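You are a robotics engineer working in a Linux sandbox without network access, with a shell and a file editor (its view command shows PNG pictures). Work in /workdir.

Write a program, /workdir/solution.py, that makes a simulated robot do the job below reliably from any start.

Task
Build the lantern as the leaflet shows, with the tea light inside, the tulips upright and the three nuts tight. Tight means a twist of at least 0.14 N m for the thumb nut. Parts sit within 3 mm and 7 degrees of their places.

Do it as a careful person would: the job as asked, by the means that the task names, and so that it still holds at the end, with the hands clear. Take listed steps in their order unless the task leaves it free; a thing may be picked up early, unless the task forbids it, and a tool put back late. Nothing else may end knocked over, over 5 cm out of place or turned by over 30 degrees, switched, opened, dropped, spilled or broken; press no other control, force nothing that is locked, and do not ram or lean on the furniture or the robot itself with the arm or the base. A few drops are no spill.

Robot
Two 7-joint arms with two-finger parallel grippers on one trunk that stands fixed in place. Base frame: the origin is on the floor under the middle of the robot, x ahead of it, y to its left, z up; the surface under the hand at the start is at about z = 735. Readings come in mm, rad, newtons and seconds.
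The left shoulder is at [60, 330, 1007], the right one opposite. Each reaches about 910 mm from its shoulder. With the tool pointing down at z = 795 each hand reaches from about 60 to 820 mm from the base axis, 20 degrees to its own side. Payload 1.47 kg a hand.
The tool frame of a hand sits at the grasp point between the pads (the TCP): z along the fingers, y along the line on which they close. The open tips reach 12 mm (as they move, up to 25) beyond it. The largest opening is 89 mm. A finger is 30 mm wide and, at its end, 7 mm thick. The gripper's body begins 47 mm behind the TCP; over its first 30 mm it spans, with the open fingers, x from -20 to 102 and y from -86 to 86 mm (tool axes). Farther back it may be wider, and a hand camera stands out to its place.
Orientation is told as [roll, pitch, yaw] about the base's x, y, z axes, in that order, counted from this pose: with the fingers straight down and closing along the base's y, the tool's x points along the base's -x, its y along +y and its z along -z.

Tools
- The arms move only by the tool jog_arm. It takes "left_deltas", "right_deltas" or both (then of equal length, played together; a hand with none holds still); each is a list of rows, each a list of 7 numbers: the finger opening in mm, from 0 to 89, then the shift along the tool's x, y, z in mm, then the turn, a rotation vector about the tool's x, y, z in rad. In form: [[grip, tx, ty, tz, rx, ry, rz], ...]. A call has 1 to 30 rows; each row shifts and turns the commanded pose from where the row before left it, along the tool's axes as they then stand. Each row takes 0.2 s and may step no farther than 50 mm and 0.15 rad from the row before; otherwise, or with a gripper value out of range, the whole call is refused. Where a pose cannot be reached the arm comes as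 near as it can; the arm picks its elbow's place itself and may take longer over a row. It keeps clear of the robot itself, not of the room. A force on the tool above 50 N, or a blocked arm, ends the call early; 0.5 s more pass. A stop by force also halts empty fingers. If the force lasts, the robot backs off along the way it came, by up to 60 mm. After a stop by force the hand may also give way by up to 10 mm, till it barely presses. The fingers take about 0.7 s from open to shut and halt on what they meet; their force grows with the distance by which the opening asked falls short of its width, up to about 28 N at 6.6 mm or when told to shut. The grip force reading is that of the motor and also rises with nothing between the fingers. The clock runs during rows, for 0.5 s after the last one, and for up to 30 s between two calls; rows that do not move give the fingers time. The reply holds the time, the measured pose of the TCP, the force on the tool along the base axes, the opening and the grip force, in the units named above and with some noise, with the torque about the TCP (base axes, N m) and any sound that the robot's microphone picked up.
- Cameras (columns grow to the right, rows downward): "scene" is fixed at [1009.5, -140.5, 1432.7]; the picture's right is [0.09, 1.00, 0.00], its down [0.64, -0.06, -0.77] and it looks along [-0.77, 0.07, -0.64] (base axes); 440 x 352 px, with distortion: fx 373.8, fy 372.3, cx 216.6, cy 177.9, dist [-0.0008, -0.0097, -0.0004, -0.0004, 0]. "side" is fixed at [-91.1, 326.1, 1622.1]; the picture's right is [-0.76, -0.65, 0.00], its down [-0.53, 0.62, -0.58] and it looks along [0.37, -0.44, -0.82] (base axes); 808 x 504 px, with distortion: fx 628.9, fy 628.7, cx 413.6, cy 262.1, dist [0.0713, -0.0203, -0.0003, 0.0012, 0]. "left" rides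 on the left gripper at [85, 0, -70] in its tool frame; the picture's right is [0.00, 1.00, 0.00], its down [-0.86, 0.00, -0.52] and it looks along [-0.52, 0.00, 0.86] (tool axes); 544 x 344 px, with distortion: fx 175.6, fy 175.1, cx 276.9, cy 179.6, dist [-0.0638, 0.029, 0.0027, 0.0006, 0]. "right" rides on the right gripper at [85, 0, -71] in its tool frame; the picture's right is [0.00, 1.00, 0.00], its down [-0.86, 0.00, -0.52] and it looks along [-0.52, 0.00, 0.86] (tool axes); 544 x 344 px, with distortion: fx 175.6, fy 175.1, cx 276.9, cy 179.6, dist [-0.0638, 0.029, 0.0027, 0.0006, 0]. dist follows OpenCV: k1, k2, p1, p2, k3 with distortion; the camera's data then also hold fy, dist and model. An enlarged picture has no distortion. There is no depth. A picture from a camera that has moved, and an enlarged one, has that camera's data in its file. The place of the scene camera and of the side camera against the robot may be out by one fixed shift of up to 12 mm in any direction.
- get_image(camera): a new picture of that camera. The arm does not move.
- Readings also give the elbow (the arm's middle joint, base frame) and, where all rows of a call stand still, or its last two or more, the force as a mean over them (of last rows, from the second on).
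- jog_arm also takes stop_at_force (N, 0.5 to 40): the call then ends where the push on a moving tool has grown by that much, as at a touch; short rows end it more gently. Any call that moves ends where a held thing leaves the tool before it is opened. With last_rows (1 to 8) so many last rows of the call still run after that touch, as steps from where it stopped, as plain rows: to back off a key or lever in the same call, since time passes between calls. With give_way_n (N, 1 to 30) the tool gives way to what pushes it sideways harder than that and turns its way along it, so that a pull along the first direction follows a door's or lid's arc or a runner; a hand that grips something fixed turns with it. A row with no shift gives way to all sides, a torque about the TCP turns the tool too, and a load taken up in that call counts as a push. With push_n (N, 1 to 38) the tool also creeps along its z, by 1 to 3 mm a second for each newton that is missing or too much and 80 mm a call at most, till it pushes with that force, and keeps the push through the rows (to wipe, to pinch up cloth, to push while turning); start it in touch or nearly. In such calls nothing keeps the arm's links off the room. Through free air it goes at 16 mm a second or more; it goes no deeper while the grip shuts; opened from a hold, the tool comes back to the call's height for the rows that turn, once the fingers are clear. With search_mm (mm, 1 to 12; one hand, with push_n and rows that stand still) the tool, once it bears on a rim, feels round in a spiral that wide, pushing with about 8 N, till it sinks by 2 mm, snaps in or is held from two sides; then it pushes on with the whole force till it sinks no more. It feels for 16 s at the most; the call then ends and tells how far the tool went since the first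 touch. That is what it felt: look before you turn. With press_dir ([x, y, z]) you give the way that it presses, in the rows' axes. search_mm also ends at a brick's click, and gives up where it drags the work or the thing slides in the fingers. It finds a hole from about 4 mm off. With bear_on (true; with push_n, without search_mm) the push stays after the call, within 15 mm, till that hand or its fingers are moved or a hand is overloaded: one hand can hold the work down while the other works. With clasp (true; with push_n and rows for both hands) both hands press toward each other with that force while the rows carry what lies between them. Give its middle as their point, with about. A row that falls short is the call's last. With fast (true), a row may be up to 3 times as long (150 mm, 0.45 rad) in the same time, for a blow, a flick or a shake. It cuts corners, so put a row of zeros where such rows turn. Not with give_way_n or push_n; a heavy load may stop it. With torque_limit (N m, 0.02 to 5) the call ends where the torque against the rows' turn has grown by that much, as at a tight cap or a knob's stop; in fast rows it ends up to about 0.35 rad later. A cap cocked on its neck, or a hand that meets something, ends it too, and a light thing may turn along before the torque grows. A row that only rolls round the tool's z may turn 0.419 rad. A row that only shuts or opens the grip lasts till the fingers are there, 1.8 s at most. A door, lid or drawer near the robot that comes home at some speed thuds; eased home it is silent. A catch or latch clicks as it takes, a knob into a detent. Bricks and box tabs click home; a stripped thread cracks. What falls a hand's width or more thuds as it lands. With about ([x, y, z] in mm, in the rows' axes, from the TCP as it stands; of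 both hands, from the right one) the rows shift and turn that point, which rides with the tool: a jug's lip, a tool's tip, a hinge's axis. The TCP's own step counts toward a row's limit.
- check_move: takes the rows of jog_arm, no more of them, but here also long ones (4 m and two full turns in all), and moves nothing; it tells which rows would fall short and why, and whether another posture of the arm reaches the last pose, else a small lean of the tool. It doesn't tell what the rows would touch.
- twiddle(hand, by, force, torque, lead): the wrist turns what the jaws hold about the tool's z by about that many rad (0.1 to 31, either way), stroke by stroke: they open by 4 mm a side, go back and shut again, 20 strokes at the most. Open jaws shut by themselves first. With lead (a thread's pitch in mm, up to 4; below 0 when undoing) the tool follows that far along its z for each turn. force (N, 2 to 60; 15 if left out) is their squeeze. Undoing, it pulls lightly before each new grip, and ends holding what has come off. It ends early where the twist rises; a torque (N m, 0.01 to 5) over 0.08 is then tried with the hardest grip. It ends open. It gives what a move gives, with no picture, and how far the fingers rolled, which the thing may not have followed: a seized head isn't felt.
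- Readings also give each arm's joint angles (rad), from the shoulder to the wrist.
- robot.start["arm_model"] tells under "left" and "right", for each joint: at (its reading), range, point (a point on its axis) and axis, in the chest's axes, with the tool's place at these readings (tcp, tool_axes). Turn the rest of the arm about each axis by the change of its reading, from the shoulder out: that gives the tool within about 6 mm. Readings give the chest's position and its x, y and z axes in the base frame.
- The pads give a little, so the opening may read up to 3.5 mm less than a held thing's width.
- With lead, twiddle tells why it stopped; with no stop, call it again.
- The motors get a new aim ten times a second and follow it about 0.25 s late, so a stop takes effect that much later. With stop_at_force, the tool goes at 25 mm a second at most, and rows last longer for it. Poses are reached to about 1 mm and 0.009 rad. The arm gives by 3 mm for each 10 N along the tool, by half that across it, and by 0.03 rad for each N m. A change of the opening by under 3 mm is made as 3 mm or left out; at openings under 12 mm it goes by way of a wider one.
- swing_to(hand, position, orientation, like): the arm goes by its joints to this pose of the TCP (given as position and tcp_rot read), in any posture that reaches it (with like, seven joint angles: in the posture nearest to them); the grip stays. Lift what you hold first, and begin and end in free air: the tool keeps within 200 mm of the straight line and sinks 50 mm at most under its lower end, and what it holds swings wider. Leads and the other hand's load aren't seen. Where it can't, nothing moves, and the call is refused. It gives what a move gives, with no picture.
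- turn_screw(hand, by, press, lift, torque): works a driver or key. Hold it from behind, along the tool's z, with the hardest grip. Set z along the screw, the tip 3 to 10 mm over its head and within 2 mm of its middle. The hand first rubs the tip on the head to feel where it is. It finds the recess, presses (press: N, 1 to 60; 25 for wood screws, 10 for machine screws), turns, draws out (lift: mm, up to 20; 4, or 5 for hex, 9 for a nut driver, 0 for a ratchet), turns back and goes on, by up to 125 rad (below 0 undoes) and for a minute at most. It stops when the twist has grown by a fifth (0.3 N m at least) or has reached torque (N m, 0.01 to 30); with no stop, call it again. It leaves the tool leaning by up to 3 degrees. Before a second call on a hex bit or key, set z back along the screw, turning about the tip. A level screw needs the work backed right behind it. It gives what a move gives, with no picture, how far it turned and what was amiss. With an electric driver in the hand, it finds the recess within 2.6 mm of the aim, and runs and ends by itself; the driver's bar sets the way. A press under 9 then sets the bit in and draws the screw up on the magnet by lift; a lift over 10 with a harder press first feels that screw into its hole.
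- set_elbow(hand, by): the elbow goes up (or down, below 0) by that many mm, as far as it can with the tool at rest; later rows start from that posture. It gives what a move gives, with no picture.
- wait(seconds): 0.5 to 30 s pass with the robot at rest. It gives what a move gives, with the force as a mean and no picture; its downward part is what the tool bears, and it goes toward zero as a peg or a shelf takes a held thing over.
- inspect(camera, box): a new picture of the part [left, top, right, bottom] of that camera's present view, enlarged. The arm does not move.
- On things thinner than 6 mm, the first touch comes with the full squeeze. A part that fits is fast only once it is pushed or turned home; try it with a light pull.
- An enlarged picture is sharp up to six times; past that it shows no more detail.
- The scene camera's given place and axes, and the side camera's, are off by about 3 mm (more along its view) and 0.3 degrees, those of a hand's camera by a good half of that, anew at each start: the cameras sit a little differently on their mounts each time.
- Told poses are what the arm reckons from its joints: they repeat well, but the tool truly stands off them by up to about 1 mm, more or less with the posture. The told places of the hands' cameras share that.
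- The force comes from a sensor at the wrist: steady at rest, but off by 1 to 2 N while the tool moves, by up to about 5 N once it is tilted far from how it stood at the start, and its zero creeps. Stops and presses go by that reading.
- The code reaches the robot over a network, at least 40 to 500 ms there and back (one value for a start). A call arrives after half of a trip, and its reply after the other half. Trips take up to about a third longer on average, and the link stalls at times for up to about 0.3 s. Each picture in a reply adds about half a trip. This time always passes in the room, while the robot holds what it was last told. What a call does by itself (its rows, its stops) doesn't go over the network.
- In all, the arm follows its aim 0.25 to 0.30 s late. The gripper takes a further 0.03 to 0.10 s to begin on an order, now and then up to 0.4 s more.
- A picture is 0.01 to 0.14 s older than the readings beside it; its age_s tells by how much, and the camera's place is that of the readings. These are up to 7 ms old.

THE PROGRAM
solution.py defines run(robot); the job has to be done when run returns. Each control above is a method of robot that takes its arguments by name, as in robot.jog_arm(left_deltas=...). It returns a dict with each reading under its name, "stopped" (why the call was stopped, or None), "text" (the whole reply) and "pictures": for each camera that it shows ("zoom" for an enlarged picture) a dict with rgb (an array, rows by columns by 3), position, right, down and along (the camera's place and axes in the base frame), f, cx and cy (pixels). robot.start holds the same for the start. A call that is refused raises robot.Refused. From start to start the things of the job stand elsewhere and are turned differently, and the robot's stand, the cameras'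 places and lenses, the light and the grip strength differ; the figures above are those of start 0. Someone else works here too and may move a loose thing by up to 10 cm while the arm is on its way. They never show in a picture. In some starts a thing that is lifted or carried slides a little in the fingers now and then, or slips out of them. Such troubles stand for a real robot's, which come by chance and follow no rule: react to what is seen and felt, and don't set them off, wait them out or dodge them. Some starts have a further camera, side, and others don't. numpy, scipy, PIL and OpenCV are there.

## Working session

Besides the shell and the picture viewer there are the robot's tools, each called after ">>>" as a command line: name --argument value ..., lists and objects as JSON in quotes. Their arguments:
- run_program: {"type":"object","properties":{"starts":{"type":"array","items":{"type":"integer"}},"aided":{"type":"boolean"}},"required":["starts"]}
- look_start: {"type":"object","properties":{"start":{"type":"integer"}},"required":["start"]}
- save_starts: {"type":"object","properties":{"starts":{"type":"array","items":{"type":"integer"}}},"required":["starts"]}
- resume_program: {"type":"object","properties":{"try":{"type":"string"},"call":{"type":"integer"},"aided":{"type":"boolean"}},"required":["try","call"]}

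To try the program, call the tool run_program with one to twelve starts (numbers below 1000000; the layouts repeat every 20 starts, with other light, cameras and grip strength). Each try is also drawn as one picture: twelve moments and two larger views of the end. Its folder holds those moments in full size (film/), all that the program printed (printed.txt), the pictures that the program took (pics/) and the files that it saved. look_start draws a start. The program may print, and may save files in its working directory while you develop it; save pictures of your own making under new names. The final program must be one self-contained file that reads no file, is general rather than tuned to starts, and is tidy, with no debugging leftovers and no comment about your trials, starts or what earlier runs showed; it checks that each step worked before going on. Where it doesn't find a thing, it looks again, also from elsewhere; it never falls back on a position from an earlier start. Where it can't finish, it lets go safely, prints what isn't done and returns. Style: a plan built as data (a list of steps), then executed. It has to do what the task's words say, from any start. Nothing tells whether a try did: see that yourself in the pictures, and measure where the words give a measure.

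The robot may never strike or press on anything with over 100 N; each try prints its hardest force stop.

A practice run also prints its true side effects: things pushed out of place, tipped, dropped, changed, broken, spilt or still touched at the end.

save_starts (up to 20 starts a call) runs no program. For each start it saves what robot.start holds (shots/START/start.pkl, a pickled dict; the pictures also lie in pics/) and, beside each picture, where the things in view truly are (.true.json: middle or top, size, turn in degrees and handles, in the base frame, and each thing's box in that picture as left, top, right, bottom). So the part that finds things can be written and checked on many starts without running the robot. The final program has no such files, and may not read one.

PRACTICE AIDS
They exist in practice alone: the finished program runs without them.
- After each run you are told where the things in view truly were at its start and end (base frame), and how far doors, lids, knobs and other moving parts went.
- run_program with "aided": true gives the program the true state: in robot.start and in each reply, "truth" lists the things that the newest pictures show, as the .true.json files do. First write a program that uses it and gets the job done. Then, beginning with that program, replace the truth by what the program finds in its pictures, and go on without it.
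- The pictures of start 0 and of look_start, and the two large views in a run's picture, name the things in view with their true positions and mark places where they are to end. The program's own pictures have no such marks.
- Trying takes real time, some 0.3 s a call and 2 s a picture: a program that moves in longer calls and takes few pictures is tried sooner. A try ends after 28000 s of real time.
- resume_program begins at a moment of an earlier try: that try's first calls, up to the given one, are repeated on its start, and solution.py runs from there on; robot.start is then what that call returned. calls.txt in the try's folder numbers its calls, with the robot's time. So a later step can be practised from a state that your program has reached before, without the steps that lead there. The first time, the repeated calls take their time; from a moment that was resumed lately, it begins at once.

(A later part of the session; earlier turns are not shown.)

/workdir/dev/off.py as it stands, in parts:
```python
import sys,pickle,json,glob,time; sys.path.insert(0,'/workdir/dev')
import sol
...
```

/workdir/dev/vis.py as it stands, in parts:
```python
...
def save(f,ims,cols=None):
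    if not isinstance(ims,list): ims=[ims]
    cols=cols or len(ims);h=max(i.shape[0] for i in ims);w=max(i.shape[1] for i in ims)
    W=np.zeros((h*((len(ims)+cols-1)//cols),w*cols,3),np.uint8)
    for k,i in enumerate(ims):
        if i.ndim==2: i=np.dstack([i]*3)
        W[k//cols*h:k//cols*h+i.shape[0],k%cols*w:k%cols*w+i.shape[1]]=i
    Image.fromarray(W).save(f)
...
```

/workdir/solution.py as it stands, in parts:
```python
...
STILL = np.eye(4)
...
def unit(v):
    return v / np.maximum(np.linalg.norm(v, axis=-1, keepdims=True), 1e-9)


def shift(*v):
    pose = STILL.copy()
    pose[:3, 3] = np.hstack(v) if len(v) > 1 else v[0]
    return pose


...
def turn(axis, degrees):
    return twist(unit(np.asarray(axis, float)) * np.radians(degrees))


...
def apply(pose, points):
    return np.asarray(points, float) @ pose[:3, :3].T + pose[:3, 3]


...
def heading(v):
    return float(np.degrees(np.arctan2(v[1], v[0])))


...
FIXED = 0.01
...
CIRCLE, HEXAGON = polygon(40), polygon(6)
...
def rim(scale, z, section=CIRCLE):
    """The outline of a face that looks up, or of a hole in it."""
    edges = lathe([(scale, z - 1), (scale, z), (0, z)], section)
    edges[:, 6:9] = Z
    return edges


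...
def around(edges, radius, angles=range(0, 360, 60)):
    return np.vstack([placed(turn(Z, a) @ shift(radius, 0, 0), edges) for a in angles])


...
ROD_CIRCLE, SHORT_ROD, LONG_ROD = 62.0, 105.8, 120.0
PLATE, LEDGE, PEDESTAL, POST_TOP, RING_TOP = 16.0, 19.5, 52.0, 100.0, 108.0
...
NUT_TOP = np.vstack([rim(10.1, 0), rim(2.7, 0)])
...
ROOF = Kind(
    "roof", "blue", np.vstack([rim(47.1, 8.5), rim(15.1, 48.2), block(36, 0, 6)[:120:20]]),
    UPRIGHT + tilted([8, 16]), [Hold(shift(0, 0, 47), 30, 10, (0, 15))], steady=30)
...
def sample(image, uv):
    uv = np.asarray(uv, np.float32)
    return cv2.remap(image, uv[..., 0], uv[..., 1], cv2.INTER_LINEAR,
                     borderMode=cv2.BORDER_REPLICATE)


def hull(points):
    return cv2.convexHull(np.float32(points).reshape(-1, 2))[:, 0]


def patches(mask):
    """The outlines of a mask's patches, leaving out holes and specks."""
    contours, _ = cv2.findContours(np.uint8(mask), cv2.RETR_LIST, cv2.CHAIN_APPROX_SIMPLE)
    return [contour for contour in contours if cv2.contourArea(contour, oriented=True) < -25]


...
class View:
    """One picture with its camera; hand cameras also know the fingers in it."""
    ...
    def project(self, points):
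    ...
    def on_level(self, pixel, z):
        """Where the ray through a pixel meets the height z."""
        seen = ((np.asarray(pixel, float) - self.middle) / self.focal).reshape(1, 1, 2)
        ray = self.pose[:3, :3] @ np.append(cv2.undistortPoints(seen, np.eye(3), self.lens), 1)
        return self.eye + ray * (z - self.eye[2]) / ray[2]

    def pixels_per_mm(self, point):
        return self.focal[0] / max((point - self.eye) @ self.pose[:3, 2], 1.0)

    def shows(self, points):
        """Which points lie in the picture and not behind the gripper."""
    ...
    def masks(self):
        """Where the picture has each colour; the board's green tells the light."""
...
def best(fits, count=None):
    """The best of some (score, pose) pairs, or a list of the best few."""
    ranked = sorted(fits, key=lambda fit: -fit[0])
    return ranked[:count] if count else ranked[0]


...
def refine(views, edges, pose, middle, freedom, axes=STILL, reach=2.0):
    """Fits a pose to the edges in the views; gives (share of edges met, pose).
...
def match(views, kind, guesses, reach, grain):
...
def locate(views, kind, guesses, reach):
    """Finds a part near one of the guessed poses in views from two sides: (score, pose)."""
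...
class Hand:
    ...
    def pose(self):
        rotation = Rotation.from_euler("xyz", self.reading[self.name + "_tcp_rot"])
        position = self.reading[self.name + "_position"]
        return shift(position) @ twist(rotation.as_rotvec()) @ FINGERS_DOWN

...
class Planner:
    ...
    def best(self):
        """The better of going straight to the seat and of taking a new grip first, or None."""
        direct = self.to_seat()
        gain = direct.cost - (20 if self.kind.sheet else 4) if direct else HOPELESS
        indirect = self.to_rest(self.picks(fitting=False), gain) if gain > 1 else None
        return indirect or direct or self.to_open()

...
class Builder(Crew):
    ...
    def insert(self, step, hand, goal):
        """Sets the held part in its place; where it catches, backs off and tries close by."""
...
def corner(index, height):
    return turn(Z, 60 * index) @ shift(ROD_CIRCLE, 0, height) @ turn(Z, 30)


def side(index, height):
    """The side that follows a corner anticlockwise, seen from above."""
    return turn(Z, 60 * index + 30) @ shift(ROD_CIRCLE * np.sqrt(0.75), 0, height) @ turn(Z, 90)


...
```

```bash
cd /workdir; cmp solution.py dev/keep/final_026.py && echo same; sed -n 604,673p solution.py
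cat > dev/audit.py <<'E'
import sys,glob,json,os
sys.path.insert(0,'/workdir')
import solution as S
from solution import *
from PIL import Image
def load(f,rgb=True):
    p=json.load(open(f[:-4]+'.json')); im=Image.open(f)
    p['rgb']=np.asarray(im.convert('RGB')) if rgb else np.zeros((im.height,im.width,1),np.uint8)
    return View(p)
rows=[];tops=[]
for d in sorted(glob.glob('runs/026_*')):
    fs=sorted(glob.glob(d+'/pics/*_zoom.png'),key=lambda f:int(os.path.basename(f).split('_')[0]))
    V=[load(f) for f in fs[-2:]]
    # roof
    cs=[]
    for v in V:
        c=max(patches(v.masks['blue']),key=cv2.contourArea);cs.append(v.on_level(hull(c).mean(0),858))
    c=np.mean(cs,0)
    s,roof=locate(V,ROOF,[shift(c[0],c[1],848)],15)
    E=np.vstack([rim(76.1,RING_TOP,HEXAGON),around(rim(10.1,RING_TOP+12),ROD_CIRCLE,(0,120,240)),around(rim(2.7,RING_TOP+12),ROD_CIRCLE,(0,120,240))])
    fits=[refine(V,E,shift(roof[0,3],roof[1,3],747)@turn(Z,y),np.array([0,0,110.]),[5,5,FIXED,FIXED,FIXED,10],STILL,3.0) for y in range(0,120,4)]
    sc,Lp=best(fits)
    # each nut, free
    W=[load(f) for f in fs[-14:]]
    out=[]
    for k in range(3):
        seat=Lp@corner(2*k,RING_TOP+12)
        vs=[v for v in W[-9:-4]+V if v.shows(apply(seat,rim(10.1,0)[:,:3])).mean()>.7]
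        if len(vs)>1:
            q,P=refine(vs,NUT_TOP,seat,np.zeros(3),[5,5,5,FIXED,FIXED,FIXED],STILL,2.0);out.append(f"{(P-seat)[:3,3].round(1)} n{len(vs)} s{q:.2f}")
        else: out.append('-')
    print(d[-4:],'lantern',Lp[:2,3].round(1),round(heading(Lp[:3,0]),1),round(sc,2),'nuts',*out,flush=True)
    # sides
    A,B=np.meshgrid(np.linspace(-28,28,112),np.linspace(84,-4,176));row=[]
    light=[load(f,False) for f in fs]
    for k in range(6):
        T=Lp@side(k,LEDGE);G=apply(T,np.stack([A,0*A,B],-1));mid=apply(T,np.array([0,0,40.]));cand=[]
        for i,v in enumerate(light):
            if i<len(fs)*.3: continue
            if (mid-v.eye)@v.pose[:3,2]<20 or v.shows(G[10:-10:12,10:-10:12]).mean()<.8: continue
            r=unit(v.eye-mid);w=load(fs[i]);im=sample(w.rgb,w.project(G))
            h,sa,li=cv2.split(cv2.cvtColor(np.float32(im/255),cv2.COLOR_RGB2HSV))
            core=np.s_[14:-14,18:-18]
            col=((abs(h-222)<25)&(sa>.4) if k%2 else (abs(h-40)<14)&(sa>.6))[core].mean()
            leaf=((abs(h-120)<45)&(sa>.42))[core].mean()
            cand.append((min(col,.4)*min(leaf,.05)*abs(r@T[:3,1])*np.median(li[core])**.3,i,im))
        im=max(cand,key=lambda c:c[0])[2] if cand else np.zeros((176,112,3))
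        im=np.uint8(255*np.clip(im/max(np.percentile(im[14:-14,18:-18],99),1),0,1)**.7)
        row.append(np.pad(im,((3,3),(3,3),(0,0))))
    r=np.ascontiguousarray(np.pad(np.hstack(row),((16,0),(0,14),(0,0))));cv2.putText(r,d[-4:],(2,14),0,.5,(255,255,255));rows.append(r)
    t=np.hstack([cv2.resize(np.uint8(v.rgb),(360,229)) for v in V]);cv2.putText(t,d[-4:],(2,14),0,.5,(255,0,0));tops.append(t)
Image.fromarray(np.vstack([np.hstack(rows[i:i+2]) for i in range(0,10,2)])).save('/tmp/sides.png')
Image.fromarray(np.vstack([np.hstack(tops[i:i+2]) for i in range(0,10,2)])).save('/tmp/tops.png')
E
PYTHONDONTWRITEBYTECODE=1 timeout 560 dev/py dev/audit.py
```

```text
same
def best(fits, count=None):
    """The best of some (score, pose) pairs, or a list of the best few."""
    ranked = sorted(fits, key=lambda fit: -fit[0])
    return ranked[:count] if count else ranked[0]


def sweep(view, edges, poses, middle, reach, grain):
    """Slides each pose over the picture to where it fits best; gives (score, pose) pairs."""
    centres = [apply(pose, middle) for pose in poses]
    density = view.pixels_per_mm(np.mean(centres, 0))
    scale = min(1.0, 1 / (density * grain))
    span = max(1, int(reach * density * scale))
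    padded = np.pad(view.edge_field(scale), [(0, 0), (span, span + 2), (span, span + 2)])
    windows = sliding_window_view(padded, (2 * span + 1, 2 * span + 1), (1, 2))
    found = []
    for pose, centre in zip(poses, centres):
        _, uv, n = view.outline(edges, pose, 160)
        u, v = np.rint((uv + 0.5) * scale - 0.5).astype(int).T
        doubled = np.float32([n[:, 0] ** 2 - n[:, 1] ** 2, 2 * n[:, 0] * n[:, 1]])
        scores = np.tensordot(doubled, windows[:, v, u], 2) / max(len(uv), 20)
        row, column = np.unravel_index(scores.argmax(), scores.shape)
        pixel = view.project(centre) + np.array([column - span, row - span]) / scale
        found.append((float(scores.max()), shift(view.on_level(pixel, centre[2]) - centre) @ pose))
    return found


def crossing(views, sightings):
    """The point nearest to the rays from the cameras through the sightings."""
    rays = [unit(point - view.eye) for view, point in zip(views, sightings)]
    across = [1.001 * np.eye(3) - np.outer(ray, ray) for ray in rays]
    return np.linalg.solve(sum(across), sum(a @ point for a, point in zip(across, sightings)))


def edge_equations(view, edges, pose, reach):
    """Per edge point: place, direction and size of its misfit (mm), and weight."""
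    points, uv, normals = view.outline(edges, pose, 400)
    if len(points) < 10:
        return np.zeros((0, 3)), np.zeros((0, 3)), np.zeros(0), np.zeros(0)
    slope = np.stack([((view.project(points + 0.1 * axis) - uv) * normals).sum(1) / 0.1
                      for axis in (X, Y, Z)], 1)
    density = np.linalg.norm(slope, axis=1)
    reach = max(2.0, reach * np.median(density))
    offsets, clarity = view.edge_offsets(uv, normals, reach)
    weights = clarity / (1 + (2.5 * offsets / reach) ** 2) ** 2
    return points, unit(slope), offsets / density, weights / len(points)


def refine(views, edges, pose, middle, freedom, axes=STILL, reach=2.0):
    """Fits a pose to the edges in the views; gives (share of edges met, pose).

    freedom tells how far the pose may well be off, along (mm) and about
    (degrees) the given axes.
    """
    sigma = np.r_[freedom[:3], np.radians(freedom[3:])]
    frame, moved, score = axes[:3, :3], np.zeros(6), 0.0
    for window in np.geomspace(reach, 0.5, 8).tolist() + [0.5] * 3:
        centre = apply(pose, middle)
        normal, pull, score = np.diag(sigma ** -2), -moved / sigma ** 2, 0.0
        for view in views:
            points, ways, misfit, weights = edge_equations(view, edges, pose, window)
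            rows = np.hstack([ways @ frame, np.cross(points - centre, ways) @ frame])
            weighted = rows.T * weights / FIT_NOISE ** 2
            normal, pull = normal + weighted @ rows, pull + weighted @ misfit
            score += weights.sum() / len(views)
        step = np.linalg.solve(normal, pull)
        moved += step
        pose = shift(frame @ step[:3]) @ about(centre, twist(frame @ step[3:])) @ pose
    return score, pose


1004 lantern [569.4  49.6] 90.2 0.36 nuts - [ 0.2 -0.7 -1.5] n2 s0.47 [ 0.1 -0.2 -1.2] n2 s0.82
1006 lantern [469.6  49.6] 91.1 0.24 nuts [-1.1  0.8  0.9] n2 s0.59 [-2.1 -0.  -0.5] n2 s0.22 [ 0.  -0.1 -0.3] n2 s0.34
1008 lantern [471.3  98.7] 90.0 0.35 nuts [ 0.7 -0.9 -1.1] n2 s0.46 [-0.4 -0.4 -1.3] n2 s0.54 [0.1 0.  0.1] n2 s0.51
1009 lantern [421.4  -0.9] 90.2 0.29 nuts - [-0.1 -0.4 -1.9] n2 s0.55 [-0.   0.2  0.5] n2 s0.06
1011 lantern [520.6  49.1] 88.0 0.14 nuts [ 1.1 -0.4  2.2] n2 s0.07 [-0.9 -0.3 -1.7] n2 s0.07 [-0.2  0.4  1.8] n2 s0.55
1012 lantern [419.4  99.1] 91.0 0.28 nuts - [-0.9  0.3 -2.1] n2 s0.44 [ 0.1 -0.2 -1.3] n2 s0.52
1013 lantern [471.2  -1.7] 89.4 0.26 nuts - [-0.   0.3  1.6] n2 s0.56 [1.  0.8 1.2] n2 s0.75
1014 lantern [518.3  96.4] 91.1 0.28 nuts - [-0.1 -0.3 -1.5] n2 s0.53 [-1.5 -0.3 -1.4] n2 s0.92
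1015 lantern [469.2 -54.4] 90.5 0.18 nuts [-1.2  1.6 -4.7] n2 s0.75 [-0.9 -0.3 -0.3] n2 s0.08 [0.3 0.3 0.9] n2 s0.06
1018 lantern [419.6  -1.5] 90.5 0.38 nuts - [-0.  -0.  -0.2] n2 s0.57 [-1.8  0.1 -0.1] n2 s0.47
```

View /tmp/sides.png

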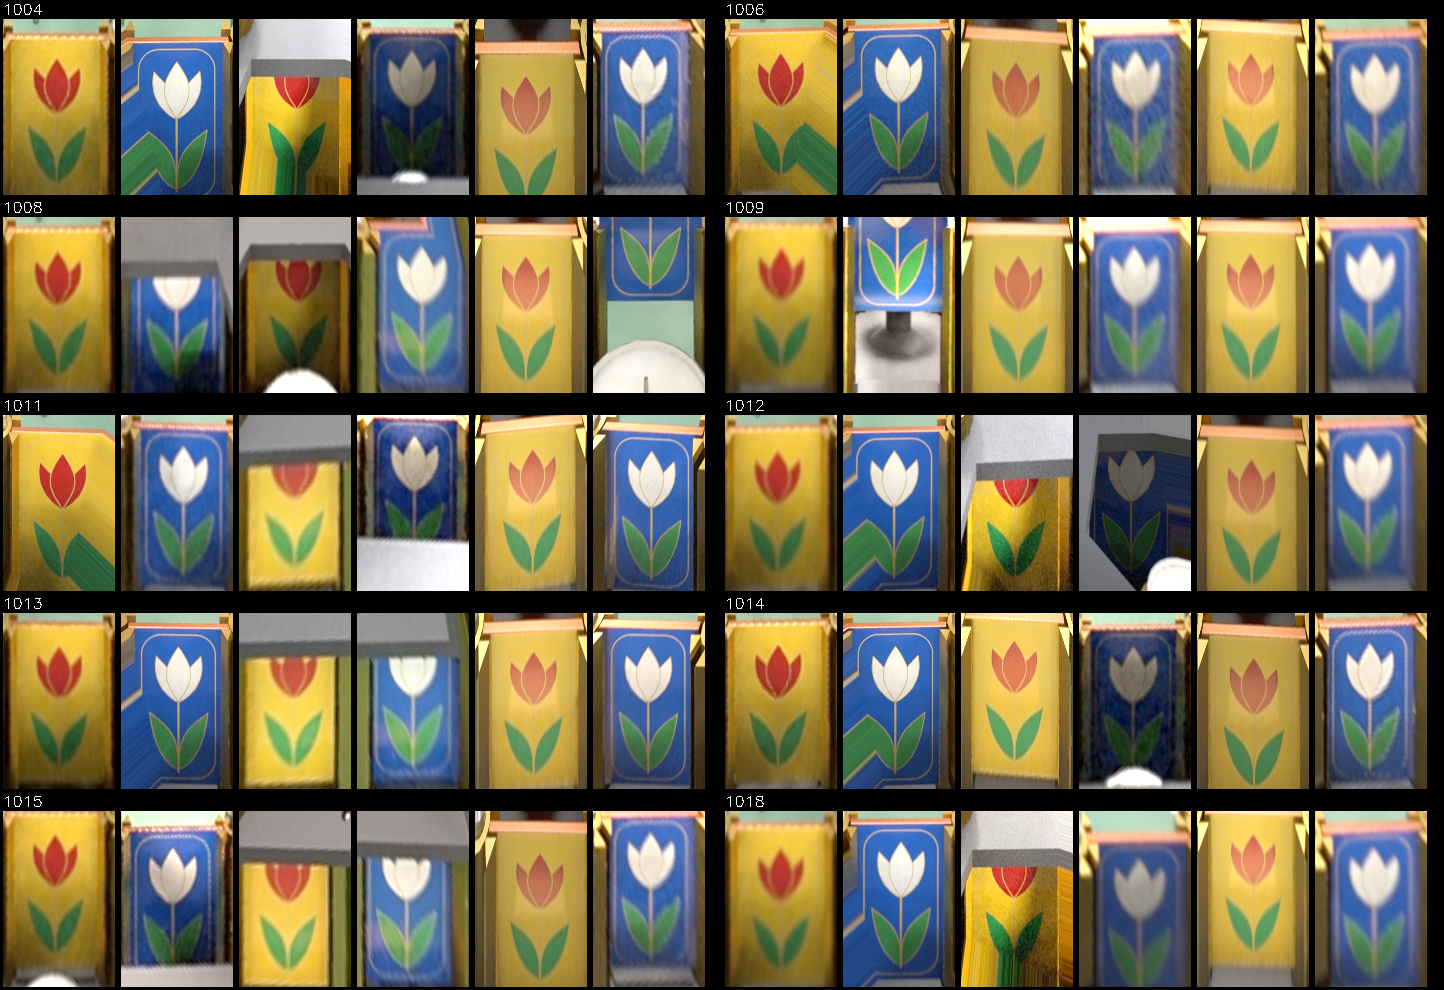

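View /tmp/tops.png

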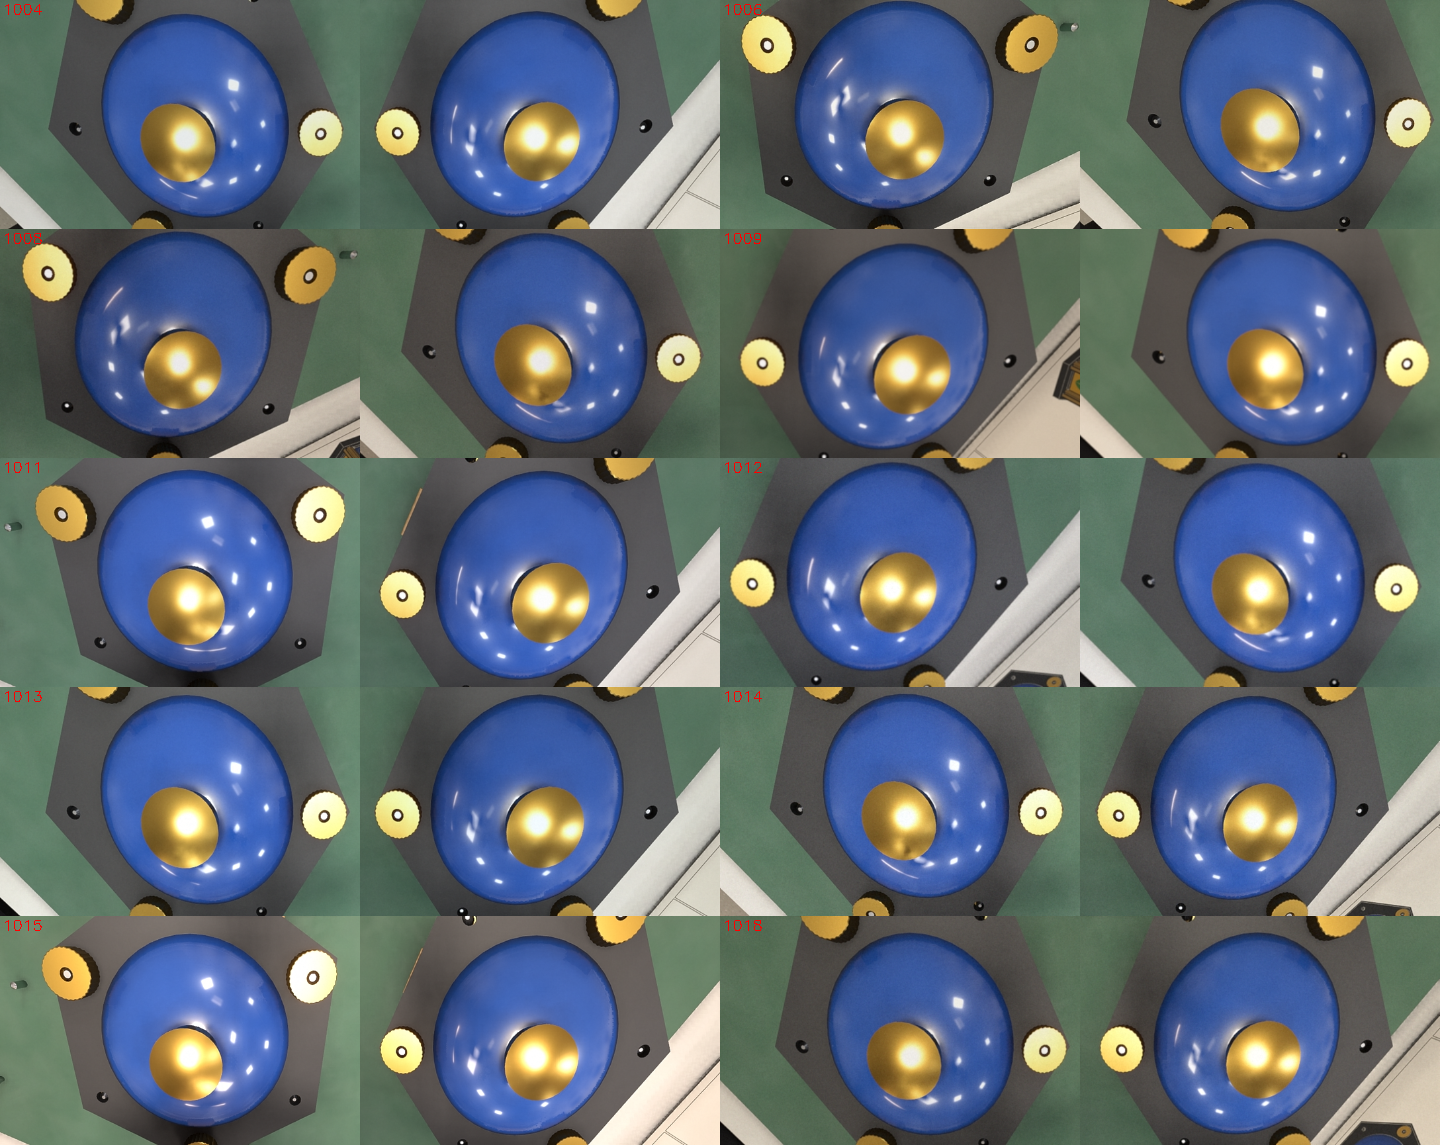

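```bash
cd /workdir; cat > dev/audit2.py <<'E'
import sys,glob,json,os
sys.path.insert(0,'/workdir')
from solution import *
from PIL import Image
def load(f,rgb=True):
    p=json.load(open(f[:-4]+'.json')); im=Image.open(f)
    p['rgb']=np.asarray(im.convert('RGB')) if rgb else np.zeros((im.height,im.width,1),np.uint8)
    return View(p)
LP={1004:(569.4,49.6),1006:(469.6,49.6),1008:(471.3,98.7),1009:(421.4,-.9),1011:(520.6,49.1),1012:(419.4,99.1),1013:(471.2,-1.7),1014:(518.3,96.4),1015:(470,-52),1018:(419.6,-1.5)}
num=lambda f:int(os.path.basename(f).split('_')[0])
files=lambda s:sorted(glob.glob(f'runs/026_start{s}/pics/*_zoom.png'),key=num)
A,B=np.meshgrid(np.linspace(-28,28,84),np.linspace(84,-4,132));rows=[]
for s,k in((1008,5),(1009,1)):
    T=shift(*LP[s],747)@turn(Z,90)@side(k,LEDGE);G=apply(T,np.stack([A,0*A,B],-1));mid=apply(T,np.array([0,0,40.]));row=[]
    for f in files(s):
        v=load(f,False)
        if (mid-v.eye)@v.pose[:3,2]<20 or v.shows(G[10:-10:12,10:-10:12]).mean()<.6 or abs(unit(v.eye-mid)@T[:3,1])<.12: continue
        v=load(f);im=sample(v.rgb,v.project(G));h,sa,li=cv2.split(cv2.cvtColor(np.float32(im/255),cv2.COLOR_RGB2HSV))
        if ((abs(h-222)<25)&(sa>.4)).mean()<.08 or ((abs(h-120)<45)&(sa>.42)).mean()<.01: continue
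        im=np.uint8(255*np.clip(im/np.percentile(im,97),0,1)**.6);im=np.ascontiguousarray(np.pad(im,((16,2),(2,2),(0,0))));cv2.putText(im,f'{s}:{num(f)}',(0,12),0,.42,(255,255,255));row.append(im)
    if len(row)>16: row=[row[int(i)] for i in np.linspace(0,len(row)-1,16)]
    rows.append(np.hstack(row+[0*row[0]]*(16-len(row))))
q=np.linspace(-17,17,176);A,B=np.meshgrid(q,q);N=[]
for s in LP:
    fs=files(s)[-13:];V=[load(f) for f in fs];t=[]
    for k in range(3):
        T=shift(*LP[s],747)@turn(Z,90)@corner(2*k,RING_TOP+12);G=apply(T,np.stack([A,B,0*A],-1))
        v=max(V,key=lambda v:v.shows(G[::16,::16]).mean()**4*v.pixels_per_mm(T[:3,3]))
        im=np.uint8(sample(v.rgb,v.project(G)));cv2.putText(im,f'{s}.{k+1}',(0,12),0,.45,(255,0,0));t.append(im)
    N+=t
N+=[0*N[0]]*2
Image.fromarray(np.vstack(rows+[np.hstack(N[i:i+8]) for i in range(0,32,8)])).save('/tmp/a2.png')
E
PYTHONDONTWRITEBYTECODE=1 dev/py dev/audit2.py; for d in runs/026_*; do echo == $d; cat $d/printed.txt; cmp $d/solution.py solution.py; done; grep -n "TIGHT\b" solution.py
dev/py - <<'E'
import pickle,glob
f=sorted(glob.glob('runs/02[0-3]*/log.pkl'))[-1];print(f)
for n,kw,r in pickle.load(open(f,'rb')):
    if n=='twiddle': print(kw,'|',r['stopped'],'|',[l for l in r['text'].split('\n') if 'roll' in l or 'twist' in l][:2])
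E
```

```text
== runs/026_start1004
== runs/026_start1006
== runs/026_start1008
blue panel 3: it slipped out of the fingers
blue panel 3: it is not in its place
nut 1 on its rod: the fingers did not get hold of it
== runs/026_start1009
cup on the pedestal: it has been moved
== runs/026_start1011
roof: it slipped out of the fingers
roof: it is not in its place
== runs/026_start1012
== runs/026_start1013
yellow panel 1: it slipped out of the fingers
yellow panel 1: it is not in its place
nut 2 on its rod: it has been moved
roof: it slipped out of the fingers
roof: it is not in its place
== runs/026_start1014
== runs/026_start1015
post 5: it slipped out of the fingers
post 5: it is not in its place
post 6: the arm cannot swing there (it found no way there; nothing moved)
blue panel 2: it slipped out of the fingers
blue panel 2: it slipped out of the fingers
blue panel 2: it slipped out of the fingers
blue panel 2: it is not in its place
nut 3 on its rod: it has been moved
roof: it slipped out of the fingers
roof: it is not in its place
== runs/026_start1018
1718:TIGHT, PITCH = 0.2, 0.8
1896:            stopped = hand.twiddle(by=13, force=15, torque=TIGHT, lead=PITCH)
runs/023_start53/log.pkl
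```

View /tmp/a2.png

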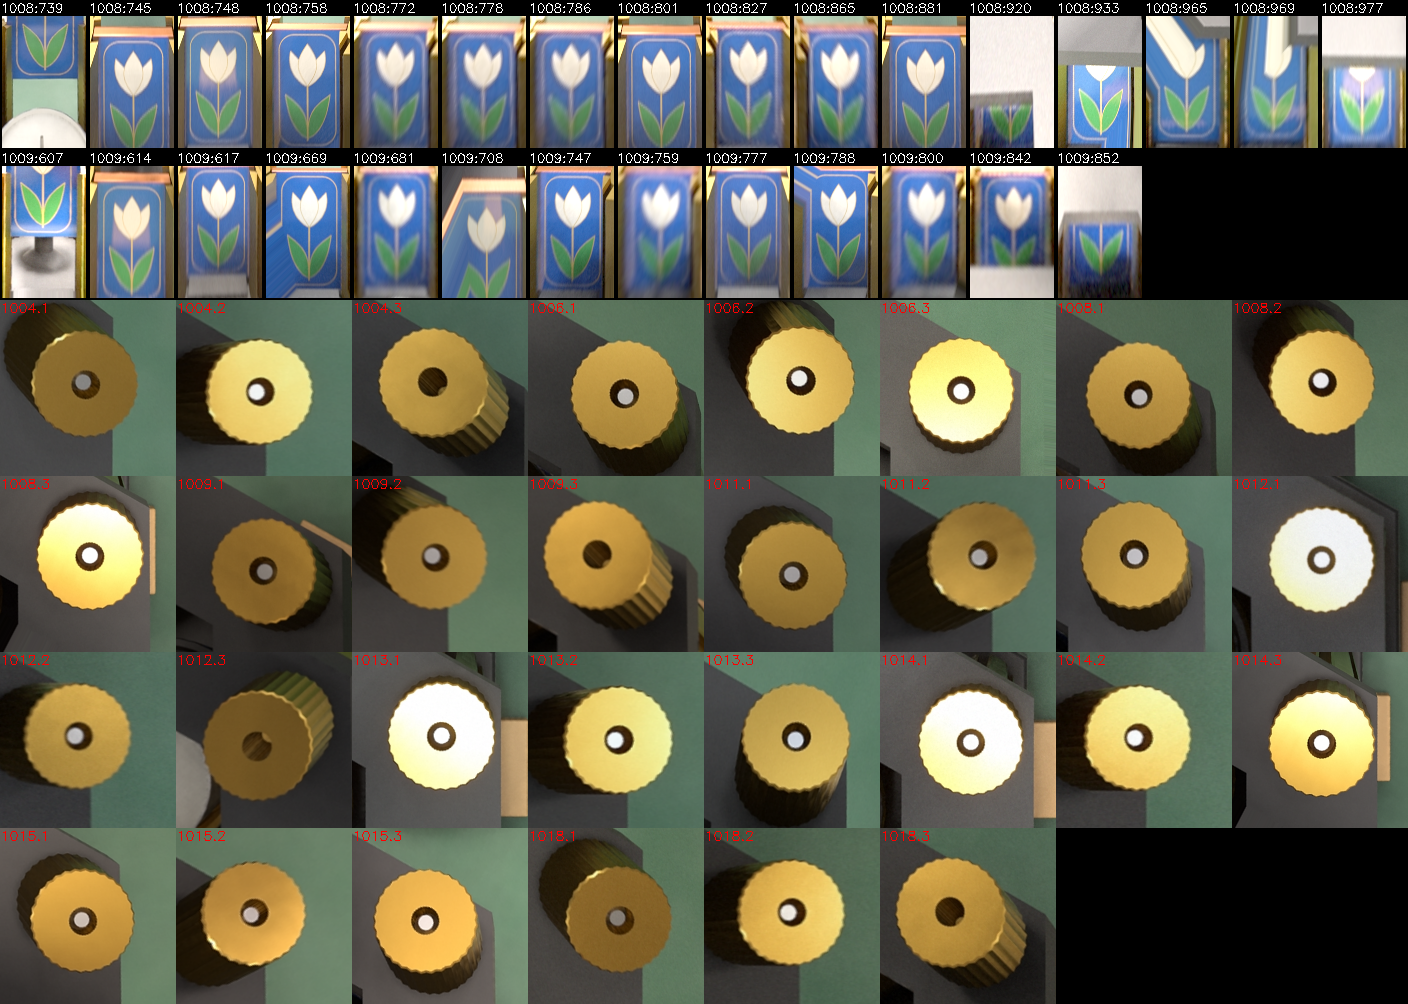

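```bash
cd /workdir; cat > dev/audit3.py <<'E'
import re
src=open('dev/audit2.py').read().split('A,B=np.meshgrid')[0];exec(src)
q=np.linspace(-17,17,176);A,B=np.meshgrid(q,q);rows=[]
for s in (1004,1009,1012,1018):
    calls=[l.split() for l in open(f'runs/026_start{s}/calls.txt') if re.match(r'\d+ ',l)]
    last=max(i for i,c in enumerate(calls) if c[3]=='twiddle');after=sum(c[3]=='inspect' for c in calls[last:])
    fs=files(s)[-14:];row=[]
    T=shift(*LP[s],747)@turn(Z,90)@corner(4,RING_TOP+12);G=apply(T,np.stack([A,B,0*A],-1))
    for i,f in enumerate(fs):
        v=load(f)
        if not v.shows(G[70:106:8,70:106:8]).all(): continue
        im=np.uint8(sample(v.rgb,v.project(G)));cv2.putText(im,f"{s}:{num(f)} {'after' if len(fs)-i<=after else 'before'}",(0,12),0,.5,(255,255,255));row.append(im)
    row=row[:7];rows.append(np.hstack(row+[0*row[0]]*(7-len(row))))
Image.fromarray(np.vstack(rows)).save('/tmp/a3.png')
E
PYTHONDONTWRITEBYTECODE=1 dev/py dev/audit3.py
dev/py - <<'E'
import pickle,glob,os
fs=[f for f in sorted(glob.glob('runs/*/log.pkl')) if 'twiddle' in open(os.path.dirname(f)+'/calls.txt').read()]
print(fs[-3:])
if fs:
  for n,kw,r in pickle.load(open(fs[-1],'rb')):
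    if n=='twiddle': print(kw,'|',r['stopped'])
E
cmp solution.py dev/keep/final_026.py && echo same; grep -n "open(\|truth\|pickle\|imwrite" solution.py
```

```text
['runs/021_start36/log.pkl', 'runs/021_start37/log.pkl', 'runs/021_start39/log.pkl']
{'hand': 'right', 'by': 13, 'force': 15, 'torque': 0.2, 'lead': 0.8} | None
{'hand': 'right', 'by': 13, 'force': 15, 'torque': 0.2, 'lead': 0.8} | None
{'hand': 'right', 'by': 13, 'force': 15, 'torque': 0.2, 'lead': 0.8} | the twist at the wrist rose to the torque asked for
{'hand': 'right', 'by': 13, 'force': 15, 'torque': 0.2, 'lead': 0.8} | None
{'hand': 'right', 'by': 13, 'force': 15, 'torque': 0.2, 'lead': 0.8} | None
{'hand': 'right', 'by': 13, 'force': 15, 'torque': 0.2, 'lead': 0.8} | the twist at the wrist rose to the torque asked for
{'hand': 'right', 'by': 13, 'force': 15, 'torque': 0.2, 'lead': 0.8} | None
{'hand': 'right', 'by': 13, 'force': 15, 'torque': 0.2, 'lead': 0.8} | None
{'hand': 'right', 'by': 13, 'force': 15, 'torque': 0.2, 'lead': 0.8} | the twist at the wrist rose to the torque asked for
same
1418:        return indirect or direct or self.to_open()
1467:    def to_open(self):
```

View /tmp/a3.png

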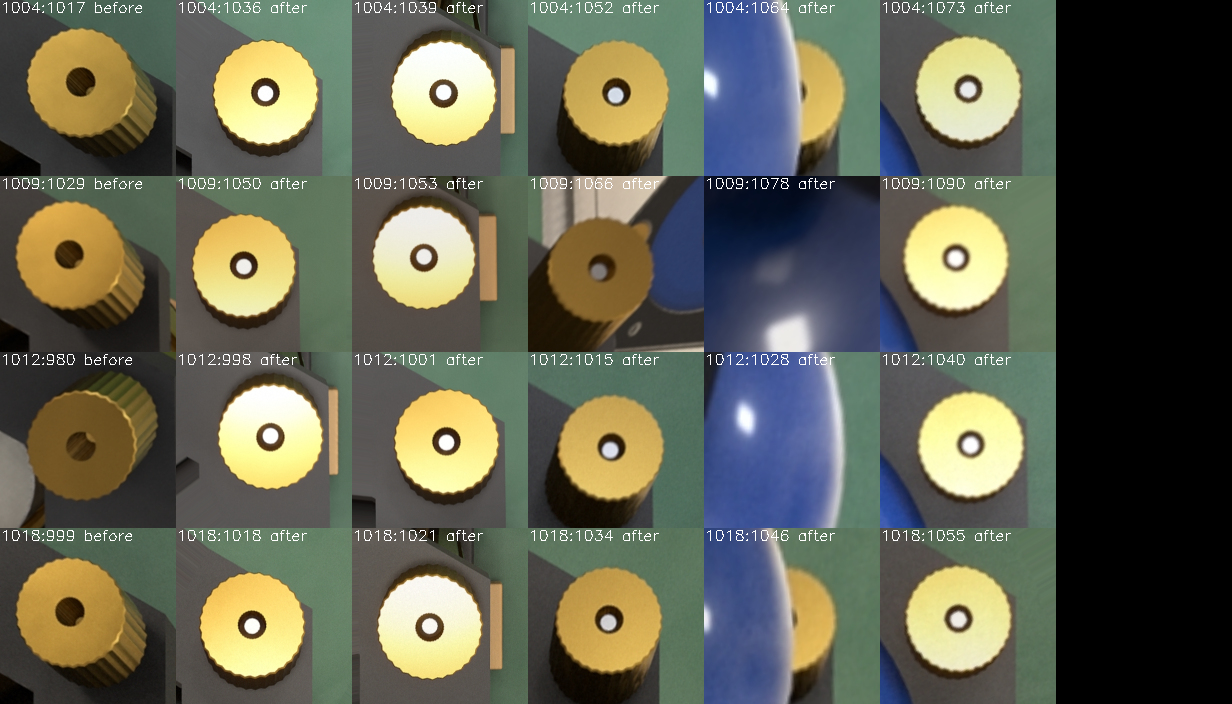

